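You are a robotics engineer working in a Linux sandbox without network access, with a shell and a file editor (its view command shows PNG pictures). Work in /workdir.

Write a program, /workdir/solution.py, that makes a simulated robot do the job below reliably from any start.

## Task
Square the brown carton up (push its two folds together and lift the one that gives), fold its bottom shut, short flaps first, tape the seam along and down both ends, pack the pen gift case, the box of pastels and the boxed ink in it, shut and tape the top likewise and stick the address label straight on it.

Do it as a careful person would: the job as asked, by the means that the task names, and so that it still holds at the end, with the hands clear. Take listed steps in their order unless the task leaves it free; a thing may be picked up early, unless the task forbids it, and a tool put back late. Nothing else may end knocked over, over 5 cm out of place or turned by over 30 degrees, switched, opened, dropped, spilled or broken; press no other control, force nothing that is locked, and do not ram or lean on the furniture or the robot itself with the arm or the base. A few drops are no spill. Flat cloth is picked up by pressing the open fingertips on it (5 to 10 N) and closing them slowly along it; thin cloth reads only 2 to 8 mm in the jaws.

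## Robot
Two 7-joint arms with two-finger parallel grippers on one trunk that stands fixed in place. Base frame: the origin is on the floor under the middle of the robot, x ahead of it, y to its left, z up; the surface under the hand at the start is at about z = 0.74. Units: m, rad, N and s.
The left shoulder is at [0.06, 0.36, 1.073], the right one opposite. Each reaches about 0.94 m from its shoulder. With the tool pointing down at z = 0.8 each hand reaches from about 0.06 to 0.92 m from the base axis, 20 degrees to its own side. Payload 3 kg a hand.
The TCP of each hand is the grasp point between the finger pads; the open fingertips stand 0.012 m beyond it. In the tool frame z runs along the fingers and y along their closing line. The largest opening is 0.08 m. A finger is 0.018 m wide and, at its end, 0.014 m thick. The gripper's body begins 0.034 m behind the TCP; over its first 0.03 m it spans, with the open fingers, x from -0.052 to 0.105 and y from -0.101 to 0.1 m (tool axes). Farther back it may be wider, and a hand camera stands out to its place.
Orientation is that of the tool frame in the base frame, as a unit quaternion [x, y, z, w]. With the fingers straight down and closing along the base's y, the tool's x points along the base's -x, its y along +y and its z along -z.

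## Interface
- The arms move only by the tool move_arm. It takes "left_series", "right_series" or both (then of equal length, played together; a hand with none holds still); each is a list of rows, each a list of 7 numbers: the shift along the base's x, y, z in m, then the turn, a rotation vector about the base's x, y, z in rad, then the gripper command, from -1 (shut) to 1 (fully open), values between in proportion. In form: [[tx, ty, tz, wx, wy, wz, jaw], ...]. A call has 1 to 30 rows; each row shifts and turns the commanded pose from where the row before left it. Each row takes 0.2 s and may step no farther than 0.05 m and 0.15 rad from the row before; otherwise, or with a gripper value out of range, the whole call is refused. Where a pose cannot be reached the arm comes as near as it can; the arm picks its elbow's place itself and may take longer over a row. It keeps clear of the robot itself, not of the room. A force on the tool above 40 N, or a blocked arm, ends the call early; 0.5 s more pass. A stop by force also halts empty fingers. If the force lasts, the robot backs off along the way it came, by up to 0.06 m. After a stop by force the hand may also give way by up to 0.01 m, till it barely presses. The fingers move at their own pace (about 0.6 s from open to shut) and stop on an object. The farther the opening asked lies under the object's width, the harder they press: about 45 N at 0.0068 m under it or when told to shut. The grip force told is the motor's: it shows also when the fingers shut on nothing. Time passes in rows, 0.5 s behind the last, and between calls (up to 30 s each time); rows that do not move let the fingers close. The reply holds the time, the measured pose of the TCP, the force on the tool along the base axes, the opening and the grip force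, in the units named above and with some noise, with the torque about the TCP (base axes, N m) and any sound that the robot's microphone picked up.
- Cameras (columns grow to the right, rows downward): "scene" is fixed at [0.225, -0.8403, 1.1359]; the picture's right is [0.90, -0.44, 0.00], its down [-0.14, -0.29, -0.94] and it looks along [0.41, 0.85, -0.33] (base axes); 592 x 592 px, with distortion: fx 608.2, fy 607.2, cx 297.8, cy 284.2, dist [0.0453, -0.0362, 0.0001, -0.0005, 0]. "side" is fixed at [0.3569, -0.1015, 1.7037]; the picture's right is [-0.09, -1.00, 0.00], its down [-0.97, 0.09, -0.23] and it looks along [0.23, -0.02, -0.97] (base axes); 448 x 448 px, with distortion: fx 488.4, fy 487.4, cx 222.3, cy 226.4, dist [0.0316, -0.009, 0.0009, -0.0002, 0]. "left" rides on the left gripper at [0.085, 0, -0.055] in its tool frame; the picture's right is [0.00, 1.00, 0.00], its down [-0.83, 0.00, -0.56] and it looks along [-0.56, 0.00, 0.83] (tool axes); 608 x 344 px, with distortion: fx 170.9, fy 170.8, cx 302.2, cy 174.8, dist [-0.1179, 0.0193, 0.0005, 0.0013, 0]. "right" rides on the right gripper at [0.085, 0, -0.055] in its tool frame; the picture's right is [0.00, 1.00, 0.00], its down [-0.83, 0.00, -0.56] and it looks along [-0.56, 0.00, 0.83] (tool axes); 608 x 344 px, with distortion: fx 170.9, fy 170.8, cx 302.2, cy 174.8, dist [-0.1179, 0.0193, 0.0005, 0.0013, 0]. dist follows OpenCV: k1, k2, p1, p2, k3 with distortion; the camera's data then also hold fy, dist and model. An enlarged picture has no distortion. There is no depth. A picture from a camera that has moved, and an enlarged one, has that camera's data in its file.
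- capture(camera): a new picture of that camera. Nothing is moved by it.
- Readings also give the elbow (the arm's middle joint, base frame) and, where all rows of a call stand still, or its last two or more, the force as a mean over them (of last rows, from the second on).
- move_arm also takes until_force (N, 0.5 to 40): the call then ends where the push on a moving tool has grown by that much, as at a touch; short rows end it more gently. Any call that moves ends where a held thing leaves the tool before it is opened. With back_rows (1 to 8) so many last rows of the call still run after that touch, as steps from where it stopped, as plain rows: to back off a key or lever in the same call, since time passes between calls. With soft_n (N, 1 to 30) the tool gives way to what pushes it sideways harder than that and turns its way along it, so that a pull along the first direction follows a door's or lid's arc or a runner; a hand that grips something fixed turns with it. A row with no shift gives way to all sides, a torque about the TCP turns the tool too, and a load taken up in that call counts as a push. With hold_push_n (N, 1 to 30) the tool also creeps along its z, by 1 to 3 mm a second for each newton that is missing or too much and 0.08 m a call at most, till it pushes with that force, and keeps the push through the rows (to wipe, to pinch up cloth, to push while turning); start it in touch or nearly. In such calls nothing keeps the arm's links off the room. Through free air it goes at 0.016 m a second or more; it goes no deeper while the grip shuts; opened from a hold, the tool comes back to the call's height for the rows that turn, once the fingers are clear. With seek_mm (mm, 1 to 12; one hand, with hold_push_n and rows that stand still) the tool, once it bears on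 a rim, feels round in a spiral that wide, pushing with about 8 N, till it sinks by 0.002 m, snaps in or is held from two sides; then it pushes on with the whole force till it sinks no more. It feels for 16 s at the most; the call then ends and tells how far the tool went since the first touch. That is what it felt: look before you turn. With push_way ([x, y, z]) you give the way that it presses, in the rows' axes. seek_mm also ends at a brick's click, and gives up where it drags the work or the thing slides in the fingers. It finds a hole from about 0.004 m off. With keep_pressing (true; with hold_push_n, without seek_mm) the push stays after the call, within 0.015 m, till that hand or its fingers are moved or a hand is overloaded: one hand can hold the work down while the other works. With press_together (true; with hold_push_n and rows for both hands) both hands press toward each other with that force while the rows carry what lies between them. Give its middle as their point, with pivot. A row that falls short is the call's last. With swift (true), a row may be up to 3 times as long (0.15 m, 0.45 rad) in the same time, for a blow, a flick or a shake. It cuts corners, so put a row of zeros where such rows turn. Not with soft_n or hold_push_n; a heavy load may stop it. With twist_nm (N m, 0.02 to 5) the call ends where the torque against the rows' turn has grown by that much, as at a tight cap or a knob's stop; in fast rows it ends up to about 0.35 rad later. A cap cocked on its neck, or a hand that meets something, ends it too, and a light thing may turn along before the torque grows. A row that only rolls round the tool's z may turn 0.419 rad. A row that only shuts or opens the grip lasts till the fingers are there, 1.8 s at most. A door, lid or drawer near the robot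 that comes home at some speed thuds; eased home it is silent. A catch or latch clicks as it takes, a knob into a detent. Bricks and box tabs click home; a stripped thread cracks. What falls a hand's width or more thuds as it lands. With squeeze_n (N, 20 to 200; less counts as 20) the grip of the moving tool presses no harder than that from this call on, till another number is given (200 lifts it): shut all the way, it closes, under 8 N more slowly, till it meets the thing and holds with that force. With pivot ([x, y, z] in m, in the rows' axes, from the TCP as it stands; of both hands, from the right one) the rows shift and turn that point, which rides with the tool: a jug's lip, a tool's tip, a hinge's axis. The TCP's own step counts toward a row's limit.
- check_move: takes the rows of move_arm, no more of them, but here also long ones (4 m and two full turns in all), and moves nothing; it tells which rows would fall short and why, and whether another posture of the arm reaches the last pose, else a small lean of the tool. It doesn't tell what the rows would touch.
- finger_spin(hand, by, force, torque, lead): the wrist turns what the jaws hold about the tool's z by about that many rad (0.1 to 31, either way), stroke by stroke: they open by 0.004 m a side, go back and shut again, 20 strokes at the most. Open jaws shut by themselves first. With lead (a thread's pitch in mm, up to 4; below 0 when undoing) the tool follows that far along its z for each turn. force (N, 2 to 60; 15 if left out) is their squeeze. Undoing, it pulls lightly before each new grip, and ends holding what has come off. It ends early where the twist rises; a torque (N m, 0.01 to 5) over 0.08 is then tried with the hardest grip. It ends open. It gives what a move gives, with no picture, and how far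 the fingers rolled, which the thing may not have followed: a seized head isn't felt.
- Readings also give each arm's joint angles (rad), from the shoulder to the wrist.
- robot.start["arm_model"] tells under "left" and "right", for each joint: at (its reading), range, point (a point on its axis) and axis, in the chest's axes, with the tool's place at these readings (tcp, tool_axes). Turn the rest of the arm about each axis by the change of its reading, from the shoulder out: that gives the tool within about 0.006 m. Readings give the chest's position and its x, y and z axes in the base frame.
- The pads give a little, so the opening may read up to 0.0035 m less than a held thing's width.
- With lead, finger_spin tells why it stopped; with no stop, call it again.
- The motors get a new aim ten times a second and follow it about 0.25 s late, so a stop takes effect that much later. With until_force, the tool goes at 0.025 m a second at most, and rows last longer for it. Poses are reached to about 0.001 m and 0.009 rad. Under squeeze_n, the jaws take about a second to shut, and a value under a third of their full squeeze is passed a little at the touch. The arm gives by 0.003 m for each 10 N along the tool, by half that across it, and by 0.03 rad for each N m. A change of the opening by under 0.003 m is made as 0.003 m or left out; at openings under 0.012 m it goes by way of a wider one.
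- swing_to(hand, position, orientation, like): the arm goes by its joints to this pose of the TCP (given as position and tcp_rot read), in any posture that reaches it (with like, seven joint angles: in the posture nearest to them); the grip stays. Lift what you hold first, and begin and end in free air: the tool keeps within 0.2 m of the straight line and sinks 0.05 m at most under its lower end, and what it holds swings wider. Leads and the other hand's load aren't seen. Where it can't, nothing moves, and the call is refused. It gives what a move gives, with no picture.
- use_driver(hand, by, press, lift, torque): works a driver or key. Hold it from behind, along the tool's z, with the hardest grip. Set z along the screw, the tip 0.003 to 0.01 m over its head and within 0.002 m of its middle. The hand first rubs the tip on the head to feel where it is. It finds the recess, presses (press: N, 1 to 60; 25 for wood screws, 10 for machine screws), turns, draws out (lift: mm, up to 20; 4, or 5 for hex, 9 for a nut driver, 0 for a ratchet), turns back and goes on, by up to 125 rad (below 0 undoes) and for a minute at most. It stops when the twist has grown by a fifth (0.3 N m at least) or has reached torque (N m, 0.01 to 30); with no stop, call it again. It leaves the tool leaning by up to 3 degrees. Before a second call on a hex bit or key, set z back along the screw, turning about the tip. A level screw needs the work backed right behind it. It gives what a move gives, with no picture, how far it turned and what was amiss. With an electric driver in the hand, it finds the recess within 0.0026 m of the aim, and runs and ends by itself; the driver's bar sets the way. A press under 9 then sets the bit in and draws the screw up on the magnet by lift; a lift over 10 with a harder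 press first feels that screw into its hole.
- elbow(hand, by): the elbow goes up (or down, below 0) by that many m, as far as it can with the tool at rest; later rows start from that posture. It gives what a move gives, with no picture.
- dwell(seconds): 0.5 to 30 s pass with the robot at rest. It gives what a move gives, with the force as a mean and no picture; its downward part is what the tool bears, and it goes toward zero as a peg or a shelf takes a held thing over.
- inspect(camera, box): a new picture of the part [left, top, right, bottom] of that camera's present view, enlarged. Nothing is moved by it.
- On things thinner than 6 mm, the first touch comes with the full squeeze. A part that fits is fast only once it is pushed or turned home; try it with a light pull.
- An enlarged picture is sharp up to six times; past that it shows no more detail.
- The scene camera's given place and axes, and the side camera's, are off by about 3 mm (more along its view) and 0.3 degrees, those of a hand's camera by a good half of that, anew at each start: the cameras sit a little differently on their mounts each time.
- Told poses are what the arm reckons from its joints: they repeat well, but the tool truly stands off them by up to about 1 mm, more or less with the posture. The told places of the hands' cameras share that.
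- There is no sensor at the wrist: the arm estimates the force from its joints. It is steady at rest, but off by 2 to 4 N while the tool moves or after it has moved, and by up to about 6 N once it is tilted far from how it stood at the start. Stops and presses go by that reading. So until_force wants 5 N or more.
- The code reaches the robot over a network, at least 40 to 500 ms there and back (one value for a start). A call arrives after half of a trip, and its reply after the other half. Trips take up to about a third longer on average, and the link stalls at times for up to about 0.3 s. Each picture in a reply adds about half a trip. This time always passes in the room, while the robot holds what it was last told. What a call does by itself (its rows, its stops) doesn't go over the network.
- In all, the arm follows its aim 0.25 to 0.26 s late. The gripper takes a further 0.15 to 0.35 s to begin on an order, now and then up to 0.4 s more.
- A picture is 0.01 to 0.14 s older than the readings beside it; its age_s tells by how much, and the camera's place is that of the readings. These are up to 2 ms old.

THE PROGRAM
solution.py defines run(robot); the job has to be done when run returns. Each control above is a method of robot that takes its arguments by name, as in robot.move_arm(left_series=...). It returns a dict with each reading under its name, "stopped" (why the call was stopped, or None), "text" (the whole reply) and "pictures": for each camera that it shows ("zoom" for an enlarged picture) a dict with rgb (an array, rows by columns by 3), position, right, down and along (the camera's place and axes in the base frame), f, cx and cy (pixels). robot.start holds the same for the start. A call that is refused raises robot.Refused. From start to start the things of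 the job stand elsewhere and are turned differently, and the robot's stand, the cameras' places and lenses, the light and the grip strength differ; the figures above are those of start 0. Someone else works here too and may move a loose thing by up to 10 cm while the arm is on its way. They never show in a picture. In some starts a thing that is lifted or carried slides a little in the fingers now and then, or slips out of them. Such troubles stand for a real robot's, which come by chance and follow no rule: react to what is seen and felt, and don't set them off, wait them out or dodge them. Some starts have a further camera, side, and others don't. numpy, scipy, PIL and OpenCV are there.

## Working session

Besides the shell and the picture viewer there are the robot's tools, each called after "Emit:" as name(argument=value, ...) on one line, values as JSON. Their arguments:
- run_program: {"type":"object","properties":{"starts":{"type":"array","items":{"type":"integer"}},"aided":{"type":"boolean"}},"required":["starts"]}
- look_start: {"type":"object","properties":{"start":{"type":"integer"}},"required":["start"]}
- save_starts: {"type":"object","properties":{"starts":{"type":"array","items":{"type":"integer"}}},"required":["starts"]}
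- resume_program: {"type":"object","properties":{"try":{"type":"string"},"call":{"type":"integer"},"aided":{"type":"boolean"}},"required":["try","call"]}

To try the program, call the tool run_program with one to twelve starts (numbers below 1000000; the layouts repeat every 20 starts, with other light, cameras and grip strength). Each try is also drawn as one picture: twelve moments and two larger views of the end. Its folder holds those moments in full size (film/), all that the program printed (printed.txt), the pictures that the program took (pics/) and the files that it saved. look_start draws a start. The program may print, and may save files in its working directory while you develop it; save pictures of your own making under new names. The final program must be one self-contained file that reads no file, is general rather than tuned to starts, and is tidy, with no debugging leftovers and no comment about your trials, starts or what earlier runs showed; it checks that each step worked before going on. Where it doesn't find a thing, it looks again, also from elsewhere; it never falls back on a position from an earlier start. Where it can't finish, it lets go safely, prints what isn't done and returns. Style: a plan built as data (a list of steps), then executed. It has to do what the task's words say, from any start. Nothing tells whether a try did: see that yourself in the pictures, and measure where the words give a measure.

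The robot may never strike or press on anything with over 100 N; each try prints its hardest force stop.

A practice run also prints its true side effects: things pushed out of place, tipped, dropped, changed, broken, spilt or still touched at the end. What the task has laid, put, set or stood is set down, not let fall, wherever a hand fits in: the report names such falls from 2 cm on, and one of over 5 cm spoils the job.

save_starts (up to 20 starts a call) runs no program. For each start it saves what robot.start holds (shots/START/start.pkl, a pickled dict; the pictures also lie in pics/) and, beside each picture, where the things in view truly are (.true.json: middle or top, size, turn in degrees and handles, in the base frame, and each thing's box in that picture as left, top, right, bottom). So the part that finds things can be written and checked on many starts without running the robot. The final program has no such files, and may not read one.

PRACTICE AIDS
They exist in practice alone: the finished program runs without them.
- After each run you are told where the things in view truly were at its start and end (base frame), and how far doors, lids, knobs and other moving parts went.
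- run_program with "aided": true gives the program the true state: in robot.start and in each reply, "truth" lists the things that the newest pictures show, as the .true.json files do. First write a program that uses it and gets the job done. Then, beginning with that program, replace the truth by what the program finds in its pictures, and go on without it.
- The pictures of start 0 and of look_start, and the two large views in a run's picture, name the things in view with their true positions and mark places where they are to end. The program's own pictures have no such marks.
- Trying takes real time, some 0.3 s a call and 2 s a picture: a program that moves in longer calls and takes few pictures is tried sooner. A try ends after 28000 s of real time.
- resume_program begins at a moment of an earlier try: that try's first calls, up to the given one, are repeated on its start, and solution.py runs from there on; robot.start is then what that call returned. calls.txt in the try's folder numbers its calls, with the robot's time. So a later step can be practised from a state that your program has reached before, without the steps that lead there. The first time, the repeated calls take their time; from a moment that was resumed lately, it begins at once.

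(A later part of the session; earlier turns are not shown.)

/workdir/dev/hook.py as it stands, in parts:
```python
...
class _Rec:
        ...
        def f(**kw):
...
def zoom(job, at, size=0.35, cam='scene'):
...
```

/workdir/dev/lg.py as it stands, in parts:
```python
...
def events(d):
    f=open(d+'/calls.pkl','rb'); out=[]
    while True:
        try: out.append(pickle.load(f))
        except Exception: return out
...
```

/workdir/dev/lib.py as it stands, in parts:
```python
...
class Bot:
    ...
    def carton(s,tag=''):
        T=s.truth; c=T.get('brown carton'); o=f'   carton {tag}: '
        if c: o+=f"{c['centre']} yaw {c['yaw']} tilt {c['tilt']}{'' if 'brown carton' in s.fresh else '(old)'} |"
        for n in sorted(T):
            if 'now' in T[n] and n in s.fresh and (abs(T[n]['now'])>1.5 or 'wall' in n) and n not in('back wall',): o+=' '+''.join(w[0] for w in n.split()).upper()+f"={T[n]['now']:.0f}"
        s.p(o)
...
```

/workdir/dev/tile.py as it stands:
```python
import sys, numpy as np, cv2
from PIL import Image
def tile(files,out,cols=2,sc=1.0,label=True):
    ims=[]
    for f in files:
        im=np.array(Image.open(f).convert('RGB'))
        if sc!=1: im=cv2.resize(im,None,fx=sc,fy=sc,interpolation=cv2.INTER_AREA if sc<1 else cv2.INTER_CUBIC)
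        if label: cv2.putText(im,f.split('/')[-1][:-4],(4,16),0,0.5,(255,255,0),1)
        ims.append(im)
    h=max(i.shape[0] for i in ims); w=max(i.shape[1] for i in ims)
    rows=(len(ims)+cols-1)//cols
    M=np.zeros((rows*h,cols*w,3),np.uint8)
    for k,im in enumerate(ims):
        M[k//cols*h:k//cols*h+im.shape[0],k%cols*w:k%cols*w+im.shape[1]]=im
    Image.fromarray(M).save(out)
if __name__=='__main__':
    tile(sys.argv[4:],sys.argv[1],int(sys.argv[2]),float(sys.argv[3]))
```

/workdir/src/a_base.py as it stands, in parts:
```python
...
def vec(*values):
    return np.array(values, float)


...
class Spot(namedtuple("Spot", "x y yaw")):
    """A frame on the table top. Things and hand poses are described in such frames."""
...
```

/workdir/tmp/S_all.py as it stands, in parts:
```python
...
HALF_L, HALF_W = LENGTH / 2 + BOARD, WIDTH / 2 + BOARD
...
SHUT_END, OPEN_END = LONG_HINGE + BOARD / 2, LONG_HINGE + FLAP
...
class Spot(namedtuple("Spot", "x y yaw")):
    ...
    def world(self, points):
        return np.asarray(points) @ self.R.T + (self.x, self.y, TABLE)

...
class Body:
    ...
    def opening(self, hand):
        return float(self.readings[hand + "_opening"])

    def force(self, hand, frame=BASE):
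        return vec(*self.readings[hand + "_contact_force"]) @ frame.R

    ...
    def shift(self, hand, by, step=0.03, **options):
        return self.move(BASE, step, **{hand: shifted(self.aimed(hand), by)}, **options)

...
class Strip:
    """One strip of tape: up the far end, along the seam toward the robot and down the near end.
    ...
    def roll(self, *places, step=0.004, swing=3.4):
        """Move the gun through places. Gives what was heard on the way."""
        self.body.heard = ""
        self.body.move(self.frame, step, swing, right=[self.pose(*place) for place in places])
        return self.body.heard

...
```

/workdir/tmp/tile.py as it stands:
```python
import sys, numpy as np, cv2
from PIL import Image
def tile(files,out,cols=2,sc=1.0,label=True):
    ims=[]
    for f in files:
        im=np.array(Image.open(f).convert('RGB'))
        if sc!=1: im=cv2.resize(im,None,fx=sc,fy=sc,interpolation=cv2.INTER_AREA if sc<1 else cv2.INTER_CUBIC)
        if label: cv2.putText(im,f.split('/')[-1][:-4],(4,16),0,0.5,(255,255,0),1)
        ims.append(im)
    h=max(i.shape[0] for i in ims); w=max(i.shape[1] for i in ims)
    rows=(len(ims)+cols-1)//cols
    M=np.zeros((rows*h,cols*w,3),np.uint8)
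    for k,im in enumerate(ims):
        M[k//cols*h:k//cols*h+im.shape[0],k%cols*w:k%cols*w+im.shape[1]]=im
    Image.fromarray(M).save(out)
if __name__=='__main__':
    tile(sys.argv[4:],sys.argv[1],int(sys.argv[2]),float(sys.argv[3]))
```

```bash
cd /workdir && cat runs/128_start81/printed.txt | head -40; python dev/lg.py 128_start81 -q | grep -n -i "step" | head -30; cat tmp/t19.py
```

```text
make room: something is in the hand's way
tape the bottom: the tape has not stuck to the far end
tape the bottom: the tape has not stuck to the far end
tape the bottom: the tape has not stuck to the far end
tape the bottom: the tape has not stuck to the far end
tape the bottom: no tape came off the roll
Not done: tape the bottom
2:## 0 [0] step (0, 'look over the table')
6:## 9 [13] step (1, 'make room')
61:## 57 [125] step (2, 'square the carton up')
100:## 98 [232] step (3, 'stand it bottom up')
122:## 119 [288] step (4, 'bring it in line')
134:## 130 [319] step (5, "fold the bottom's short flaps")
146:## 141 [351] step (6, "fold the bottom's long flaps")
157:## 151 [382] step (7, 'tape the bottom')
import sys; sys.path.insert(0,'/workdir/dev')
import lg,glob,numpy as np
for d in sorted(sum((glob.glob(f'/workdir/runs/{r}*') for r in sys.argv[1:]),[])):
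    ev=lg.events(d); o=''; ops=[]
    for k,n,x in ev:
        if k!='call' or 'right_opening' not in x['r']: continue
        ch=[c[0] for c in x['chain']]; r=x['r']
        if 'take_gun' in ch and 'grip' in ch: o+=f"\n  g{r['right_grasp_force']:.0f}"; ops=[]
        if 'up_far_end' in ch and 'feel' in ch: ops.append((r['right_opening'],np.array(r['right_contact_force'])))
        elif 'up_far_end' in ch:
            if ops: o+=f" n{len(ops)} d"+','.join('%.0f'%(1e5*(a-ops[0][0])) for a,_ in ops[-4:])+' F%.1f'%np.linalg.norm(ops[-1][1]-ops[0][1]); base=ops[0]; ops=[]
            o+=' | %.0f F%.1f %s'%(1e5*(r['right_opening']-base[0]),np.linalg.norm(r['right_contact_force']-base[1]),'rip' if 'rip' in str(r.get('heard')) else '')
    print(d.split('/')[-1],o.replace('\n',' ;;') if o.count('\n')<3 else o)
```

```bash
cd /workdir && python dev/lg.py 128_start81 151 200 | cut -c1-230
```

```text
== /workdir/runs/128_start81
   151 observe True (.465,-.258,219.7) (87.9,(42.4,46.6))
## 151 [382] step (7, 'tape the bottom')
   151 observe True (.464,-.258,220.2) (87.7,(55.2,94.7))
   151 is_taped  False
   151 observe True (.465,-.258,219.7) (88.0,(42.4,46.6))
152 [386] travel:577<find |L 420,250,1079 F-1,0,1 |R 561,-657,999 F1,-2,1
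   153 find tape gun ((.593,-.662,4.8),None)
154 [389] travel:577<travel_alone |L 420,250,1080 F0,0,0 |R 653,-657,1001 F0,-1,1
155 [391] hover:1438<take_gun |R 653,-656,850 F-1,-2,3
   156 hover tape gun (.594,-.662,5.0)
157 [396] take_gun:1687<tape |R 654,-657,770 F-2,0,2
158 [398] take_gun:1688<tape |R 654,-656,769 F-1,0,5 o22.0/21
159 [400] take_gun:1690<tape |R 655,-656,789 F-1,-1,-3 o22.0/20
160 [402] take_gun:1691<tape |R 654,-657,868 F-1,0,-2 o22.0/22
161 [406] take_gun:1692<tape |R 451,-589,1079 F0,-2,-3 o22.0/21
162 [409] travel:577<approach |L 348,-95,1080 F-1,1,1
163 [416] approach:1359<lay |R 598,-211,1179 F-2,-4,-4 o22.0/21
164 [420] approach:1359<lay |R 618,-129,1041 F-3,-3,-3 o22.0/21
165 [422] reach_under:547<approach |L 403,-220,1035 F-2,1,1 SHORT l row 6 (row 6: the arm would meet the other arm; short by 0.021 m and 0
166 [424] reach_under:549<approach elbow |R 618,-130,1040 F-2,-4,-4 o22.0/21
167 [426] reach_under:547<approach |L 433,-285,976 F-3,0,1
168 [430] approach:1361<lay |L 433,-285,924 F-2,0,8
169 [431] hold_down:1351<approach |L 433,-285,924 F-2,0,9
170 [432] hold_down:1351<approach |L 433,-286,922 F-2,3,10
171 [433] hold_down:1351<approach |L 433,-286,922 F-2,0,11
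172 [434] hold_down:1351<approach |L 433,-286,922 F-1,1,12
173 [435] hold_down:1351<approach |L 433,-286,922 F-2,2,16
174 [436] hold_down:1351<approach |L 434,-286,921 F-2,3,17
175 [438] feel:1336<feel_wall |L 434,-286,921 F-2,2,17 |R 608,-139,1040 F-1,-3,-4 o22.0/21
176 [439] feel:1336<feel_wall |L 434,-286,921 F-2,2,17 |R 606,-140,1040 F-2,-4,-4 o22.0/21
177 [440] feel:1336<feel_wall |L 434,-286,921 F-2,2,17 |R 604,-142,1040 F-2,-3,-4 o22.0/21
178 [442] feel:1336<feel_wall |L 434,-286,921 F-3,2,18 |R 602,-143,1040 F-1,-4,-5 o22.0/21
179 [443] feel:1336<feel_wall |L 434,-286,921 F-2,2,17 |R 600,-145,1039 F-2,-3,-4 o22.0/21
180 [444] feel:1336<feel_wall |L 434,-286,921 F-2,2,17 |R 598,-146,1040 F-1,-2,-4 o22.0/21
181 [445] feel:1336<feel_wall |L 434,-286,921 F-2,2,17 |R 597,-148,1040 F0,0,-4 o22.0/21
182 [446] feel:1336<feel_wall |L 434,-286,921 F-2,2,17 |R 596,-149,1040 F0,0,-4 o22.0/21 heard rip
183 [447] feel:1336<feel_wall |L 434,-286,921 F-2,2,17 |R 594,-150,1039 F2,0,-4 o22.0/21
184 [449] feel:1336<feel_wall |L 434,-286,921 F-2,2,17 |R 592,-152,1039 F2,0,-4 o22.4/21
   184 feel  (-101.5,-35,-8,0)
185 [450] up_far_end:1366<lay |L 433,-286,922 F-2,1,17 |R 592,-152,1039 F2,1,-3 o27.6/21
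186 [457] up_far_end:1367<lay |L 433,-286,922 F-2,2,18 |R 579,-163,1112 F-2,-3,-4 o22.0/21
## 186 [457] trouble ('tape the bottom', 'the tape has not stuck to the far end')
188 [459] back_off:1854 |L 428,-288,952 F-1,0,0
189 [463] withdraw:1393<back_off |L 349,-94,1070 F0,0,0
190 [466] withdraw:1396<back_off |R 571,-326,1181 F-2,-3,-4 o22.0/21 heard snap
191 [472] lay_gun_down:1696<tape |R 449,-588,1080 F0,-1,-2 o22.0/21
192 [476] lay_gun_down:1697<tape |R 651,-657,869 F-1,-1,-2 o22.0/21
193 [480] lay_gun_down:1698<tape |R 650,-657,782 F-1,-2,1 o22.0/21
194 [482] lay_gun_down:1699<tape |R 651,-657,771 F-2,-1,-1 o22.0/21 STOP row 6 (right hand): F changed by as much as 
195 [485] lay_gun_down:1700<tape |R 651,-657,771 F-1,-2,1
196 [486] lay_gun_down:1701<tape |R 650,-657,850 F-1,-1,1
197 [488] rise:559<travel |R 650,-657,1081 F0,-2,1
198 [492] travel:577<swing |L 480,-50,1081 F-2,0,1 |R 481,-490,1081 F-1,-2,1
199 [493] swing:596<lay_gun_down swing_to |L 480,-50,1081 F-2,0,1
200 [496] swing:596<lay_gun_down swing_to |R 480,-490,1080 F-1,-1,2
```

```bash
cd /workdir && python tmp/t19.py 128 126 | cut -c1-260
```

```text
126_start40  ;;  g22 n7 d0,0,0,40 F4.1 | 550 F5.9 rip | 0 F2.9 rip ;;  g21 n7 d0,0,0,40 F4.2 | 510 F5.2  | 0 F0.5 rip
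126_start45  ;;  g29 n8 d0,0,10,20 F5.5 | 150 F5.5  | 0 F0.9 rip ;;  g29 n8 d0,0,10,20 F5.1 | 170 F7.2  | 0 F1.1 rip
126_start47  ;;  g29 n8 d0,0,0,40 F8.3 | 190 F9.0  | 0 F3.1 rip ;;  g29 n8 d0,0,0,20 F4.2 | 170 F6.8  | 0 F1.9 rip
126_start49  ;;  g24 n7 d0,0,0,20 F4.5 | 330 F6.3  | 0 F2.1 rip
126_start50  ;;  g24 n8 d0,0,0,20 F5.3 | 440 F5.8 rip | 0 F0.5 rip ;;  g23 n8 d0,0,0,20 F4.7 | 390 F6.3 rip | 0 F2.1 rip
126_start51  ;;  g22 n8 d0,0,10,50 F5.0 | 520 F8.0 rip | 0 F1.6 rip ;;  g22 n8 d0,0,10,30 F2.4 | 480 F4.4  | 0 F1.6 rip
126_start52  ;;  g33 n8 d0,0,10,20 F4.4 | 120 F2.9  | 0 F3.9 rip ;;  g33 n9 d0,0,10,30 F7.1 | 130 F6.8  | 0 F1.2 rip
126_start54  ;;  g26 n8 d0,0,0,30 F4.9 | 280 F5.3  | 0 F3.6 rip ;;  g26 n7 d0,0,0,30 F4.0 | 280 F5.2 rip | 0 F3.6 rip
126_start55  ;;  g26 n8 d0,0,0,30 F3.9 | 330 F4.0  | 0 F1.2 rip ;;  g26 n8 d0,0,0,30 F4.7 | 300 F5.7 rip | 0 F2.5 rip
126_start56  ;;  g27 n8 d0,0,10,30 F5.6 | 240 F6.9  | 0 F2.2 rip ;;  g27 n8 d0,0,10,20 F5.0 | 230 F5.7  | 0 F0.7 rip
126_start57  ;;  g27 n10 d0,10,10,50 F4.4 | 300 F5.0  | 0 F2.6 rip
126_start58 
128_start68  ;;  g31 n9 d0,0,0,30 F4.6 | 130 F5.6  | 0 F1.0 rip ;;  g30 n9 d0,0,0,30 F6.5 | 130 F7.3  | 0 F1.8 rip
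128_start81 
  g21 n10 d0,0,0,40 F4.1 | 560 F5.3  | 0 F1.0 
  g21 n8 d0,0,0,40 F4.6 | 520 F6.2  | 0 F1.2 
  g21 n9 d0,0,0,40 F4.4 | 520 F6.2  | 0 F1.7 
  g21 n8 d0,0,0,40 F3.2 | 480 F4.3  | 0 F0.9 
  g21 n8 d0,0,0,40 F3.0 | 520 F5.5 rip | 0 F1.4 
128_start82  ;;  g25 n6 d0,0,0,20 F4.4 | 320 F4.5  | 0 F2.4 rip ;;  g24 n6 d0,0,0,20 F4.3 | 320 F4.2  | 0 F1.2 rip
128_start83  ;;  g30 n7 d0,0,0,20 F3.3 | 110 F6.1  | 0 F2.3 rip ;;  g29 n7 d0,0,0,20 F4.2 | 120 F6.6  | 0 F2.5 rip
128_start84  ;;  g25 n7 d0,0,0,20 F5.5 | 310 F7.3  | 0 F2.2 rip ;;  g25 n8 d0,0,10,30 F5.2 | 310 F8.8  | 0 F2.0 rip
128_start85  ;;  g28 n9 d0,0,0,40 F4.8 | 200 F5.3  | 0 F0.8 rip ;;  g29 n8 d0,0,0,40 F6.9 | 160 F6.9  | 0 F0.4 rip
128_start86  ;;  g28 n9 d0,0,0,40 F4.4 | 240 F4.4  | 0 F1.5 rip ;;  g28 n9 d0,0,0,20 F5.5 | 220 F6.9  | 0 F1.8 rip
128_start89  ;;  g25 n8 d0,0,0,30 F5.3 | 360 F4.5 rip | 0 F1.5 rip ;;  g25 n8 d0,0,0,30 F4.9 | 340 F4.6 rip | 0 F0.9 rip
128_start93  ;;  g32 n10 d0,10,10,50 F7.3 | 170 F5.8  | 0 F1.5 rip ;;  g32 n10 d0,0,10,50 F3.8 | 160 F5.0  | 0 F1.7 rip
128_start97  ;;  g25 n10 d0,0,0,40 F4.4 | 360 F4.7 rip | 0 F2.3 rip ;;  g25 n10 d0,0,0,40 F6.1 | 320 F5.5 rip | 0 F1.8 rip
128_start98  ;;  g30 n9 d0,0,0,40 F4.8 | 160 F4.9  | 0 F2.4 rip ;;  g30 n9 d0,0,0,40 F6.3 | 160 F6.1  | 0 F1.6 rip
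128_start99  ;;  g28 n8 d0,0,0,20 F5.9 | 160 F7.3  | 0 F1.0 rip ;;  g28 n8 d0,0,0,20 F4.4 | 160 F4.0  | 0 F0.9 rip
```

```bash
cd /workdir && cat > tmp/t20.py <<'E'
import sys; sys.path.insert(0,'/workdir/dev')
import lg,glob,numpy as np
for d in sorted(sum((glob.glob(f'/workdir/runs/{r}*') for r in sys.argv[1:]),[])):
    print(d)
    for k,n,x in lg.events(d):
        if k!='call' or not x['r'].get('heard'): continue
        ch=[c[0] for c in x['chain']]; r=x['r']
        print('  ',n,r.get('time_s'),[c for c in ch if c not in('move','call','roll')][:3],r['heard'])
E
python tmp/t20.py 128_start81 128_start82 126_start40 127_start61; cat dev/hook.py | head -120
```

```text
/workdir/runs/126_start40
   163 368.0 ['up_far_end', 'lay', 'tape'] rip
   164 374.5 ['up_far_end', 'lay', 'tape'] rip, rip
   171 381.8 ['feel', 'along_seam', 'lay'] rip
   174 393.5 ['along_seam', 'lay', 'tape'] rip, rip, rip, rip, rip
   175 397.8 ['along_seam', 'lay', 'tape'] rip, rip
   188 420.5 ['feel', 'feel_wall', 'down_near_end'] rip
   189 423.4 ['down_near_end', 'lay', 'tape'] rip
   193 430.1 ['down_near_end', 'lay', 'tape'] snap
   395 912.0 ['feel', 'feel_wall', 'up_far_end'] rip
   397 919.9 ['up_far_end', 'lay', 'tape'] rip, rip
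   404 927.2 ['feel', 'along_seam', 'lay'] rip
   407 938.9 ['along_seam', 'lay', 'tape'] rip, rip, rip, rip, rip
   408 943.2 ['along_seam', 'lay', 'tape'] rip, rip
   418 962.5 ['feel', 'feel_wall', 'down_near_end'] rip
   420 966.5 ['down_near_end', 'lay', 'tape'] rip
   423 971.8 ['down_near_end', 'lay', 'tape'] snap
/workdir/runs/127_start61
   165 349.6 ['feel', 'feel_wall', 'up_far_end'] rip
   166 350.9 ['up_far_end', 'lay', 'tape'] rip
   167 357.1 ['up_far_end', 'lay', 'tape'] rip
   176 364.4 ['feel', 'along_seam', 'lay'] rip
   177 366.0 ['along_seam', 'lay', 'tape'] rip
   179 376.0 ['along_seam', 'lay', 'tape'] rip, rip, rip, rip, rip
   180 379.8 ['along_seam', 'lay', 'tape'] rip, rip
   193 399.0 ['feel', 'feel_wall', 'down_near_end'] rip
   194 401.4 ['down_near_end', 'lay', 'tape'] rip
   197 406.1 ['down_near_end', 'lay', 'tape'] snap
/workdir/runs/128_start81
   182 446.3 ['feel', 'feel_wall', 'up_far_end'] rip
   190 466.1 ['withdraw', 'back_off'] snap
   234 563.7 ['feel', 'feel_wall', 'up_far_end'] rip
   241 582.6 ['withdraw', 'back_off'] snap
   285 680.3 ['feel', 'feel_wall', 'up_far_end'] rip
   293 700.2 ['withdraw', 'back_off'] snap
   337 797.9 ['feel', 'feel_wall', 'up_far_end'] rip
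   344 816.2 ['withdraw', 'back_off'] snap
   389 914.8 ['up_far_end', 'lay', 'tape'] rip
   403 945.3 ['along_seam', 'lay', 'tape'] snap
/workdir/runs/128_start82
   166 352.1 ['feel', 'feel_wall', 'up_far_end'] rip
   168 359.9 ['up_far_end', 'lay', 'tape'] rip, rip
   175 365.5 ['feel', 'along_seam', 'lay'] rip
   176 367.1 ['along_seam', 'lay', 'tape'] rip
   178 376.4 ['along_seam', 'lay', 'tape'] rip, rip, rip, rip, rip
   179 380.4 ['along_seam', 'lay', 'tape'] rip, rip
   193 400.5 ['feel', 'feel_wall', 'down_near_end'] rip
   195 403.7 ['down_near_end', 'lay', 'tape'] rip
   198 408.3 ['down_near_end', 'lay', 'tape'] snap
   400 851.6 ['feel', 'feel_wall', 'up_far_end'] rip
   402 859.3 ['up_far_end', 'lay', 'tape'] rip, rip
   409 865.1 ['feel', 'along_seam', 'lay'] rip
   412 876.0 ['along_seam', 'lay', 'tape'] rip, rip, rip, rip, rip
   413 880.0 ['along_seam', 'lay', 'tape'] rip, rip
   426 899.3 ['feel', 'feel_wall', 'down_near_end'] rip
   427 901.7 ['down_near_end', 'lay', 'tape'] rip
   431 907.3 ['down_near_end', 'lay', 'tape'] snap


# ================================================================ DEV HOOK
import pickle as _pk, sys as _sys, time as _time, traceback as _tb
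_G = globals()


class _P(_pk.Pickler):
    def persistent_id(self, o):
        if isinstance(o, _Rec): return 'robot'
        if isinstance(o, type) and _G.get(o.__name__) is o: return o.__name__
        return None


class _Rec:
    def __init__(s, robot, n):
        s.r, s.start, s.Refused, s.n, s.out = robot, robot.start, robot.Refused, n, open('calls.pkl', 'wb')
        s.ev('start', {k: v for k, v in robot.start.items() if k not in ('pictures', 'arm_model')})
        s.job = None
    def ev(s, kind, data):
        _pk.dump((kind, s.n, data), s.out); s.out.flush()
    def __getattr__(s, name):
        def f(**kw):
            fr, chain = _sys._getframe(1), []
            while fr:
                if fr.f_code.co_name not in ('call', 'attempt', 'perform', 'run', '<lambda>', '<listcomp>', 'wrapped') and fr.f_globals is _G: chain.append((fr.f_code.co_name, fr.f_lineno))
                fr = fr.f_back
            cpu = _time.process_time()
            try:
                r = getattr(s.r, name)(**kw)
            except s.Refused as e:
                s.ev('refused', (name, chain, str(e))); raise
            s.n += 1
            s.ev('call', dict(name=name, chain=chain, kw=kw, cpu=cpu, r={k: v for k, v in r.items() if k not in ('pictures',)}))
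            return r
        return f


def _plain(o):
    if isinstance(o, tuple): return [_plain(x) for x in o]
    if isinstance(o, np.ndarray): return o.tolist()
    return o


def zoom(job, at, size=0.35, cam='scene'):
    rec = job.body.robot
    if not hasattr(zoom, cam): setattr(zoom, cam, rec.capture(camera=cam)['pictures'][cam])
    c = getattr(zoom, cam); d = np.array(at) - c['position']; z = d @ c['along']
    H, W = c['rgb'].shape[:2]; h = min(size * c['f'] / z / 2, H / 2 - 1)
    u, v = np.clip(c['cx'] + c['f'] * (d @ c['right']) / z, h, W - h), np.clip(c['cy'] + c['f'] * (d @ c['down']) / z, h, H - h)
    rec.inspect(camera=cam, box=[int(u - h), int(v - h), int(u + h), int(v + h)])


def run(robot):
    rec = _Rec(robot, 0)
    job, first = Job(rec), 0
    if RESUME:
        class U(_pk.Unpickler):
            def persistent_load(self, k): return rec if k == 'robot' else _G[k]
        first, rec.n, old = U(open(RESUME, 'rb')).load()
        first = AS or first
        for a, b in ((job.body, old.body), (job.eyes, old.eyes)): a.__dict__.update({k: v for k, v in b.__dict__.items() if k != 'body'})
        job.__dict__.update({k: v for k, v in old.__dict__.items() if k not in ('body', 'eyes')})
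    def spy(cls, name):
        f = getattr(cls, name)
        def wrapped(self, *a, **k):
            r = f(self, *a, **k)
            rec.ev(name, dict(args=[_plain(x) for x in a if not callable(x) and not isinstance(x, list)], result=_plain(r) if name != 'clearing' else [(n, _plain(tuple(w)), h.hand, h.pinch) for _, n, w, h in r], carton=_plain(job.carton)))
            return r
        setattr(cls, name, wrapped)
    for cls, name in ((Job, 'observe'), (Job, 'find'), (Job, 'hover'), (Strip, 'feel'), (Job, 'is_taped'), (Eyes, 'search'), (Room, 'clearing'), (Room, 'working_spot'), (Room, 'squaring_spot')):
        if name == 'working_spot' or name == 'squaring_spot':
            f = getattr(cls, name)
            def g(self, *a, f=f, name=name):
                r = f(self, *a); rec.ev(name, dict(args=[], result=_plain(r))); return r
            setattr(cls, name, g)
        elif hasattr(cls, name): spy(cls, name)
    global attempt
    _attempt = attempt
    def attempt(robot, says, action, *arguments):
        try:
            action(*arguments)
        except (Trouble, robot.Refused) as trouble:
            rec.ev('trouble', (says, str(trouble)))
            print(f'{says}: {str(trouble)[:90]}')
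            if SNAP: rec.capture(camera='scene')
            if STOP_AT_TROUBLE and 'left the tool' not in str(trouble): raise SystemExit
            return False
        return True
    if 'exp' in _G:
        rec.n = AT or rec.n
        if 'left_position' in robot.start: job.body.readings = robot.start
        if AT:
            job.body.aim = {h: job.body.pose(h)._replace(width=0.0 if job.body.readings[h + '_grasp_force'] > 5 else job.body.opening(h)) for h in HANDS}
        try: exp(job)
        except (Trouble, robot.Refused) as e: print('exp:', str(e)[:150]); rec.capture(camera='scene')
        return
    try:
        for index, step in list(enumerate(PLAN))[first:LAST + 1]:
            last, vs, job.eyes.last, job.eyes.views = job.eyes.last, job.eyes.views, None, []
            _P(open(f'state{index:02d}.pkl', 'wb')).dump((index, rec.n, job))
            job.eyes.last, job.eyes.views = last, vs
            rec.ev('step', (index, step.says))
            if not perform(rec, job, step):
                attempt(rec, 'let go', job.let_go)
                print('Not done:', step.says)
                return
            if SNAP > 1 and step.do is Job.tape: attempt(rec, 'ends', ends, job)
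        index += 1
        job.eyes.last, job.eyes.views = None, []
        _P(open(f'state{index:02d}.pkl', 'wb')).dump((index, rec.n, job))
        rec.ev('step', (index, 'end'))
        print('Done.')
    except SystemExit:
        print('stopped')


def ends(job):
    b = job.body; f = job.carton.spot; z = job.carton.shape.middle
    vs = job.eyes.look_from(f, pair(over_end, job.carton.shape, 0.135, 0, 0.06)); legs = []
```

```bash
cd /workdir && sed -n 120,160p dev/hook.py; ls runs/128_start81 runs/128_start81/pics | head -60; sed -n 180,192p runs/128_start81/calls.txt | cut -c1-200; ls tmp/*.py | tail -40
```

```text
    vs = job.eyes.look_from(f, pair(over_end, job.carton.shape, 0.135, 0, 0.06)); legs = []
    for v, s in zip(vs, (-1, 1)):
        ds = np.arange(0.006, 0.095, 0.001)
        t = sample((v.colours @ ORANGE.contrast).astype('f4'), v.project(f.world([[(s * HALF_L, q * y, z + SHUT_END - d) for y in (0.007, 0.012, 0.04, 0.05) for q in (-1, 1)] for d in ds])))
        t = (t[:, :4] - t[:, 4:]).mean(1) > 0.14
        legs.append([int(round(1000 * d)) for d in ds[1:][t[1:] != t[:-1]]])
    print('legs', legs)
    for hand, side in SIDES.items() if SNAP > 2 else ():
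        target = f.world([side * HALF_L, 0, z + 0.015])
        pose = BASE.inside(f.pose(Pose(vec(side * 0.115, 0, z + 0.11), down(90 - 90 * side), 0.08)))
        b.travel_alone(BASE, hand, pose); b.move(BASE, **{hand: raised(hand, pose, pose.p[2])})
        c = b.call('capture', camera=hand)['pictures'][hand]; d = target - c['position']; k = d @ c['along']
        u, v = c['cx'] + c['f'] * (d @ c['right']) / k, c['cy'] + c['f'] * (d @ c['down']) / k
        b.call('inspect', camera=hand, box=[int(u - 88), int(v - 50), int(u + 88), int(v + 50)])
runs/128_start81:
calls.pkl
calls.txt
film
film.png
pics
printed.txt
solution.py
state00.pkl
state01.pkl
state02.pkl
state03.pkl
state04.pkl
state05.pkl
state06.pkl
state07.pkl

runs/128_start81/pics:
000_left.json
000_left.png
000_right.json
000_right.png
000_scene.json
000_scene.png
000_side.json
000_side.png
002_left.json
002_left.png
003_right.json
003_right.png
006_left.json
006_left.png
007_right.json
007_right.png
010_left.json
010_left.png
011_right.json
011_right.png
014_left.json
014_left.png
016_left.json
016_left.png
019_left.json
019_left.png
021_right.json
021_right.png
025_right.json
025_right.png
037_right.json
037_right.png
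041_left.json
041_left.png
045_scene.json
045_scene.png
050_left.json
050_left.png
052_left.json
052_left.png
055_left.json
055_left.png
180 444.0 s move_arm
181 445.2 s move_arm
182 446.3 s move_arm
183 447.4 s move_arm
184 448.6 s move_arm
185 450.5 s move_arm
186 456.7 s move_arm
187 457.1 s capture
188 458.9 s move_arm
189 462.8 s move_arm
190 466.1 s move_arm
191 471.6 s move_arm
192 475.7 s move_arm
tmp/ik2.py
tmp/k1.py
tmp/k2.py
tmp/k3.py
tmp/k4.py
tmp/k5.py
tmp/k6.py
tmp/k7.py
tmp/k8.py
tmp/k9.py
tmp/ks.py
tmp/ks2.py
tmp/mont.py
tmp/ortho.py
tmp/survey.py
tmp/sv.py
tmp/t1.py
tmp/t10.py
tmp/t11.py
tmp/t12.py
tmp/t13.py
tmp/t14.py
tmp/t15.py
tmp/t16.py
tmp/t17.py
tmp/t18.py
tmp/t19.py
tmp/t2.py
tmp/t20.py
tmp/t21.py
tmp/t22.py
tmp/t23.py
tmp/t3.py
tmp/t4.py
tmp/t5.py
tmp/t6.py
tmp/t7.py
tmp/t8.py
tmp/t9.py
tmp/tile.py
```

```bash
cd /workdir && cat > tmp/e1.py <<'E'
def exp(job):
    b = job.body; rec = b.robot; f = job.carton.spot
    at = f.world([-HALF_L, 0, job.carton.shape.middle + SHUT_END])
    zoom(job, at, 0.3, 'scene'); zoom(job, at, 0.3, 'side')
    rec.capture(camera='right'); rec.capture(camera='left')
E
dev/go from=128_start81:7 exp=tmp/e1.py at=186
```

```text
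resume 128_start81 call 151 (7, 'tape the bottom')
```

Emit:
resume_program(try="128_start81", call=186)

```text
start 81: the program ran to its end; ended at 460 s after 6 calls; force stops 0; side effects: parcel back bottom is still touched; parcel front bottom is still touched; parcel gun is still touched; picture: runs/129_start81/film.png
truly, at the start (base frame, m): brown carton middle [0.506, -0.248, 0.742], turned -97.0 degrees; pen gift case middle [0.371, 0.056, 0.753], turned 68.0 degrees; brown carton inside top [0.464, -0.243, 0.813], turned -97.0 degrees; box of pastels middle [0.488, -0.074, 0.752], turned 26.0 degrees; boxed ink middle [0.612, -0.114, 0.766], turned 92.0 degrees; address label middle [0.552, 0.049, 0.815], turned -82.0 degrees; brown carton back bottom flap middle [0.405, -0.376, 0.751], turned to 0.0 degrees (shut 90.0, open 0.0); brown carton back wall middle [0.489, -0.387, 0.751], turned to 178.0 degrees (shut 90.0, open 0.0); brown carton right bottom flap middle [0.405, -0.412, 0.744], turned to -0.0 degrees (shut 90.0, open 0.0); label feeder middle [0.577, 0.053, 0.777], turned -82.0 degrees; brown carton back top flap middle [0.572, -0.397, 0.751], turned to 0.0 degrees (shut 90.0, open 0.0); brown carton front bottom flap middle [0.423, -0.237, 0.742], turned to 0.0 degrees (shut 90.0, open 0.0); brown carton left bottom flap middle [0.431, -0.203, 0.748], turned to 0.0 degrees (shut 90.0, open 0.0); brown carton left wall middle [0.51, -0.213, 0.748], turned to 2.0 degrees (shut 90.0, open 0.0); brown carton front top flap middle [0.589, -0.258, 0.742], turned to 0.0 degrees (shut 90.0, open 0.0); brown carton left top flap middle [0.589, -0.223, 0.748], turned to 0.0 degrees (shut 90.0, open 0.0)
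truly, at the end (base frame, m): brown carton middle [0.42, -0.205, 0.859], turned -141.0 degrees; pen gift case middle [0.371, 0.056, 0.753], turned 68.0 degrees; brown carton inside top [0.466, -0.261, 0.901], turned -141.0 degrees; box of pastels middle [0.455, 0.013, 0.752], turned 0.0 degrees; boxed ink middle [0.612, -0.114, 0.766], turned 92.0 degrees; address label middle [0.552, 0.049, 0.815], turned -82.0 degrees; brown carton right bottom flap middle [0.41, -0.307, 0.903], turned to 90.9 degrees (shut 90.0, open 0.0); brown carton back bottom flap middle [0.487, -0.29, 0.907], turned to 90.3 degrees (shut 90.0, open 0.0); brown carton front bottom flap middle [0.443, -0.233, 0.907], turned to 90.4 degrees (shut 90.0, open 0.0); blue tape gun middle [0.592, -0.157, 1.074], turned -80.0 degrees; brown carton right wall middle [0.382, -0.33, 0.859], turned to 88.9 degrees (shut 90.0, open 0.0); brown carton back wall middle [0.509, -0.318, 0.859], turned to 91.1 degrees (shut 90.0, open 0.0); brown carton left bottom flap middle [0.519, -0.216, 0.903], turned to 90.1 degrees (shut 90.0, open 0.0); brown carton right top flap middle [0.382, -0.329, 0.779], turned to -0.0 degrees (shut 90.0, open 0.0); brown carton left wall middle [0.547, -0.194, 0.859], turned to 88.9 degrees (shut 90.0, open 0.0); brown carton back top flap middle [0.509, -0.317, 0.775], turned to 1.2 degrees (shut 90.0, open 0.0)
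truly, parts that move: brown carton back bottom flap turns from 90 (shut) to 0 (open) degrees: 0 at the start, 0 to 90.4 on the way, 90.3 at the end; brown carton back wall turns from 90 (shut) to 0 (open) degrees: 178 at the start, 45 to 178 on the way, 91.1 at the end; brown carton right bottom flap turns from 90 (shut) to 0 (open) degrees: -0 at the start, -0 to 162.6 on the way, 90.9 at the end; brown carton back top flap turns from 90 (shut) to 0 (open) degrees: 0 at the start, -0.1 to 1.3 on the way, 1.2 at the end; brown carton front bottom flap turns from 90 (shut) to 0 (open) degrees: 0 at the start, 0 to 90.4 on the way, 90.4 at the end; brown carton left bottom flap turns from 90 (shut) to 0 (open) degrees: 0 at the start, 0 to 158.8 on the way, 90.1 at the end; brown carton left wall turns from 90 (shut) to 0 (open) degrees: 2 at the start, 2 to 135 on the way, 88.9 at the end; brown carton front top flap turns from 90 (shut) to 0 (open) degrees: 0 at the start, 0 to 1.3 on the way, 0.5 at the end
```

```bash
cd /workdir && ls runs/129_start81/pics/*.png; python dev/tile.py tmp/v.png 2 1 $(ls runs/129_start81/pics/*zoom*.png) $(ls runs/129_start81/pics/*right.png | tail -1) $(ls runs/129_start81/pics/*left.png | tail -1)
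```

```text
runs/129_start81/pics/226_scene.png
runs/129_start81/pics/227_zoom.png
runs/129_start81/pics/228_side.png
runs/129_start81/pics/229_zoom.png
runs/129_start81/pics/230_right.png
runs/129_start81/pics/231_left.png
```

View /workdir/tmp/v.png

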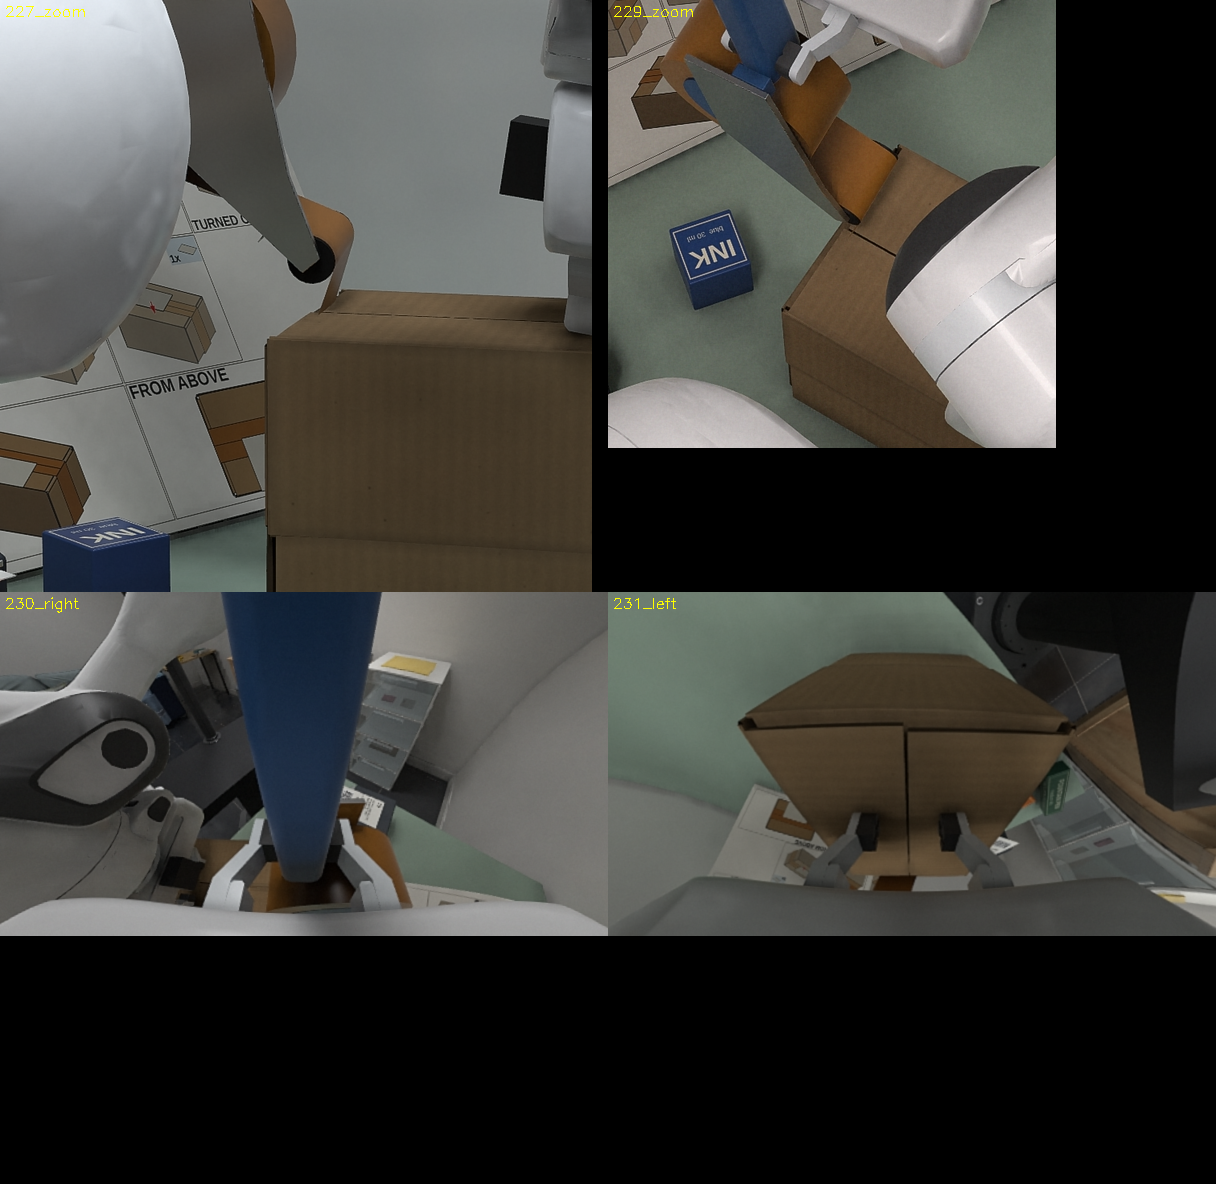

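```bash
cd /workdir && cat > tmp/e1.py <<'E'
def exp(job):
    b = job.body; rec = b.robot; f = job.carton.spot
    at = f.world([-HALF_L, 0, job.carton.shape.middle + SHUT_END])
    for k in range(3):
        b.heard=''
        b.shift('right', 0.015*Z, 0.004); print(b.heard, b.force('right'))
        zoom(job, at, 0.25, 'scene'); zoom(job, at, 0.25, 'side')
E
dev/go from=128_start81:7 exp=tmp/e1.py at=186
```

```text
resume 128_start81 call 151 (7, 'tape the bottom')
```

Emit:
resume_program(try="128_start81", call=186)

```text
start 81: the program ran to its end; ended at 467 s after 11 calls; force stops 0; side effects: parcel back bottom is still touched; parcel front bottom is still touched; parcel gun is still touched; picture: runs/130_start81/film.png
truly, at the start (base frame, m): brown carton middle [0.506, -0.248, 0.742], turned -97.0 degrees; pen gift case middle [0.371, 0.056, 0.753], turned 68.0 degrees; brown carton inside top [0.464, -0.243, 0.813], turned -97.0 degrees; box of pastels middle [0.488, -0.074, 0.752], turned 26.0 degrees; boxed ink middle [0.612, -0.114, 0.766], turned 92.0 degrees; address label middle [0.552, 0.049, 0.815], turned -82.0 degrees; brown carton back bottom flap middle [0.405, -0.376, 0.751], turned to 0.0 degrees (shut 90.0, open 0.0); brown carton back wall middle [0.489, -0.387, 0.751], turned to 178.0 degrees (shut 90.0, open 0.0); brown carton right bottom flap middle [0.405, -0.412, 0.744], turned to -0.0 degrees (shut 90.0, open 0.0); label feeder middle [0.577, 0.053, 0.777], turned -82.0 degrees; brown carton back top flap middle [0.572, -0.397, 0.751], turned to 0.0 degrees (shut 90.0, open 0.0); brown carton front bottom flap middle [0.423, -0.237, 0.742], turned to 0.0 degrees (shut 90.0, open 0.0); brown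 carton left bottom flap middle [0.431, -0.203, 0.748], turned to 0.0 degrees (shut 90.0, open 0.0); brown carton left wall middle [0.51, -0.213, 0.748], turned to 2.0 degrees (shut 90.0, open 0.0); brown carton front top flap middle [0.589, -0.258, 0.742], turned to 0.0 degrees (shut 90.0, open 0.0); brown carton left top flap middle [0.589, -0.223, 0.748], turned to 0.0 degrees (shut 90.0, open 0.0)
truly, at the end (base frame, m): brown carton middle [0.42, -0.205, 0.859], turned -141.0 degrees; pen gift case middle [0.371, 0.056, 0.753], turned 68.0 degrees; brown carton inside top [0.466, -0.261, 0.901], turned -141.0 degrees; box of pastels middle [0.455, 0.013, 0.752], turned 0.0 degrees; boxed ink middle [0.612, -0.114, 0.766], turned 92.0 degrees; address label middle [0.552, 0.049, 0.815], turned -82.0 degrees; brown carton right bottom flap middle [0.41, -0.307, 0.903], turned to 90.9 degrees (shut 90.0, open 0.0); brown carton back bottom flap middle [0.487, -0.29, 0.907], turned to 90.3 degrees (shut 90.0, open 0.0); brown carton front bottom flap middle [0.443, -0.233, 0.907], turned to 90.4 degrees (shut 90.0, open 0.0); blue tape gun middle [0.592, -0.158, 1.119], turned -80.0 degrees; brown carton right wall middle [0.382, -0.33, 0.859], turned to 88.9 degrees (shut 90.0, open 0.0); brown carton back wall middle [0.509, -0.318, 0.859], turned to 91.1 degrees (shut 90.0, open 0.0); brown carton left bottom flap middle [0.519, -0.216, 0.903], turned to 90.1 degrees (shut 90.0, open 0.0); brown carton right top flap middle [0.382, -0.329, 0.779], turned to -0.0 degrees (shut 90.0, open 0.0); brown carton left wall middle [0.547, -0.194, 0.859], turned to 88.9 degrees (shut 90.0, open 0.0); brown carton back top flap middle [0.509, -0.317, 0.775], turned to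 1.2 degrees (shut 90.0, open 0.0)
truly, parts that move: brown carton back bottom flap turns from 90 (shut) to 0 (open) degrees: 0 at the start, 0 to 90.3 on the way, 90.3 at the end; brown carton back wall turns from 90 (shut) to 0 (open) degrees: 178 at the start, 91.1 to 178 on the way, 91.1 at the end; brown carton right bottom flap turns from 90 (shut) to 0 (open) degrees: -0 at the start, -0 to 90.9 on the way, 90.9 at the end; brown carton back top flap turns from 90 (shut) to 0 (open) degrees: 0 at the start, 0 to 1.2 on the way, 1.2 at the end; brown carton front bottom flap turns from 90 (shut) to 0 (open) degrees: 0 at the start, 0 to 90.4 on the way, 90.4 at the end; brown carton left bottom flap turns from 90 (shut) to 0 (open) degrees: 0 at the start, 0 to 90.1 on the way, 90.1 at the end; brown carton left wall turns from 90 (shut) to 0 (open) degrees: 2 at the start, 2 to 88.9 on the way, 88.9 at the end; brown carton front top flap turns from 90 (shut) to 0 (open) degrees: 0 at the start, 0 to 0 on the way, 0 at the end
 [-1.5 -3.8 -4. ]
snap [-1.4 -3.5 -4.4]
 [-2.5 -3.7 -4.8]
```

```bash
cd /workdir && d=$(ls -d runs/13*_start81 | tail -1); cat $d/printed.txt; python dev/tile.py tmp/v.png 2 0.7 $(ls $d/pics/*zoom*.png)
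```

```text
 [-1.5 -3.8 -4. ]
snap [-1.4 -3.5 -4.4]
 [-2.5 -3.7 -4.8]
```

View /workdir/tmp/v.png

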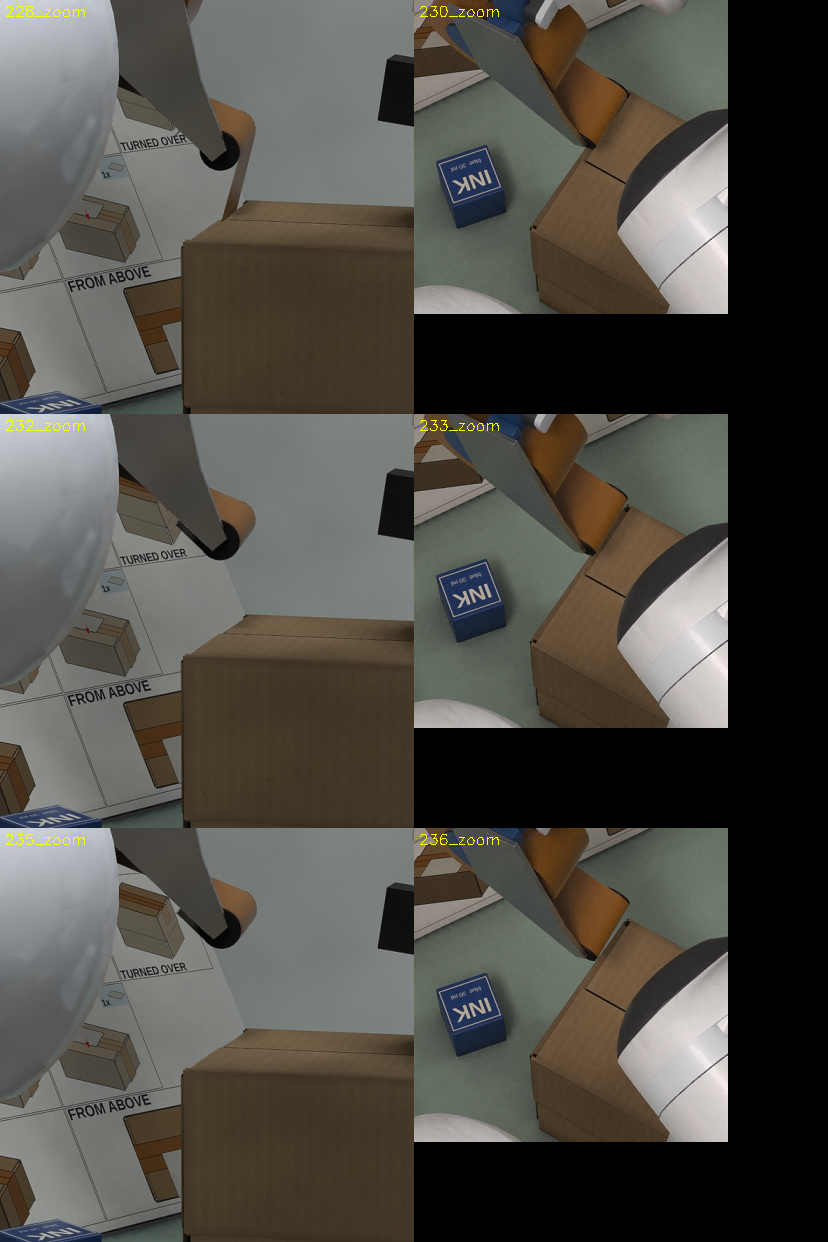

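```bash
cd /workdir && sed -n 1,210p src/a_base.py | grep -n -i -B1 -A3 "gun" | head -60; cat > tmp/e1.py <<'E'
def exp(job):
    b = job.body; rec = b.robot; f = job.carton.spot
    job.carton = job.carton._replace(spot=Spot(.465,-.258,219.7)); f = job.carton.spot
    s = Strip(b, job.carton); print('twist', s.twist)
    base = b.force('right', f)
    def go(*p):
        h = s.roll(p); print(p, (b.force('right', f) - base).round(1), np.round(vec(*b.readings['right_torque']) @ f.R, 2), b.opening('right'), (b.force('left', f)).round(1), h)
    for a in np.arange(-114, -101, 2.5): go(a, -35, -8, 0)
    for t in (5, 10, 14): go(-101.5, -35, -8, -t)
    for up in range(-31, -2, 4): go(-101.5, up, -8, -14)
    for up in (-20, -35): go(-101.5, up, -8, -14)
    go(-101.5, -35, -8, -20)
    for up in range(-31, -2, 4): go(-101.5, up, -8, -20)
E
dev/go from=128_start81:7 exp=tmp/e1.py at=178
```

```text
27-LEAFLET = (0.193, 0.42, 0.265)              # it leans back from its foot
28:FLAT, CARTON, GUN = "flat carton", "carton", "tape gun"
29-HANDS = ("left", "right")
30-SHOULDER = {"left": np.array([0.06, 0.36, 1.073]), "right": np.array([0.06, -0.36, 1.073])}
31-SHOULDER_RADIUS, COLUMN_RADIUS = 0.13, 0.072  # of a shoulder's housing, and of the column under it
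--
201-
202:# The tape gun, in a frame on its handle: x toward the roller, y toward the blade.
203:GUN_HEIGHT = 0.029                          # of the handle's axis when the gun lies on the table
204:GUN_ROLLER = vec(0.234, -0.039, 0)
205:GUN_GRIP = Pose(vec(0.06, 0, 0), turn(Y, -14) @ tool(-Z, -X))
206:GUN_HANDLE = ((-0.056, -0.011, 0.017), (0.071, 0.011, 0.044))
207:GUN_HUB = vec(0.1305, 0.026, 0.0535)
208:GUN_BLUE = np.concatenate([block(*GUN_HANDLE), disc(GUN_HUB, 0.037)])
209:GUN_BALLS = np.array([*[(x, 0, 0, 0.018) for x in np.linspace(-0.042, 0.07, 5)], (0.13, 0.026, 0, 0.056),
210-                      (0.19, -0.005, 0, 0.028), (0.234, -0.039, 0.012, 0.015), (0.234, -0.039, -0.012, 0.015)])
resume 128_start81 call 151 (7, 'tape the bottom')
```

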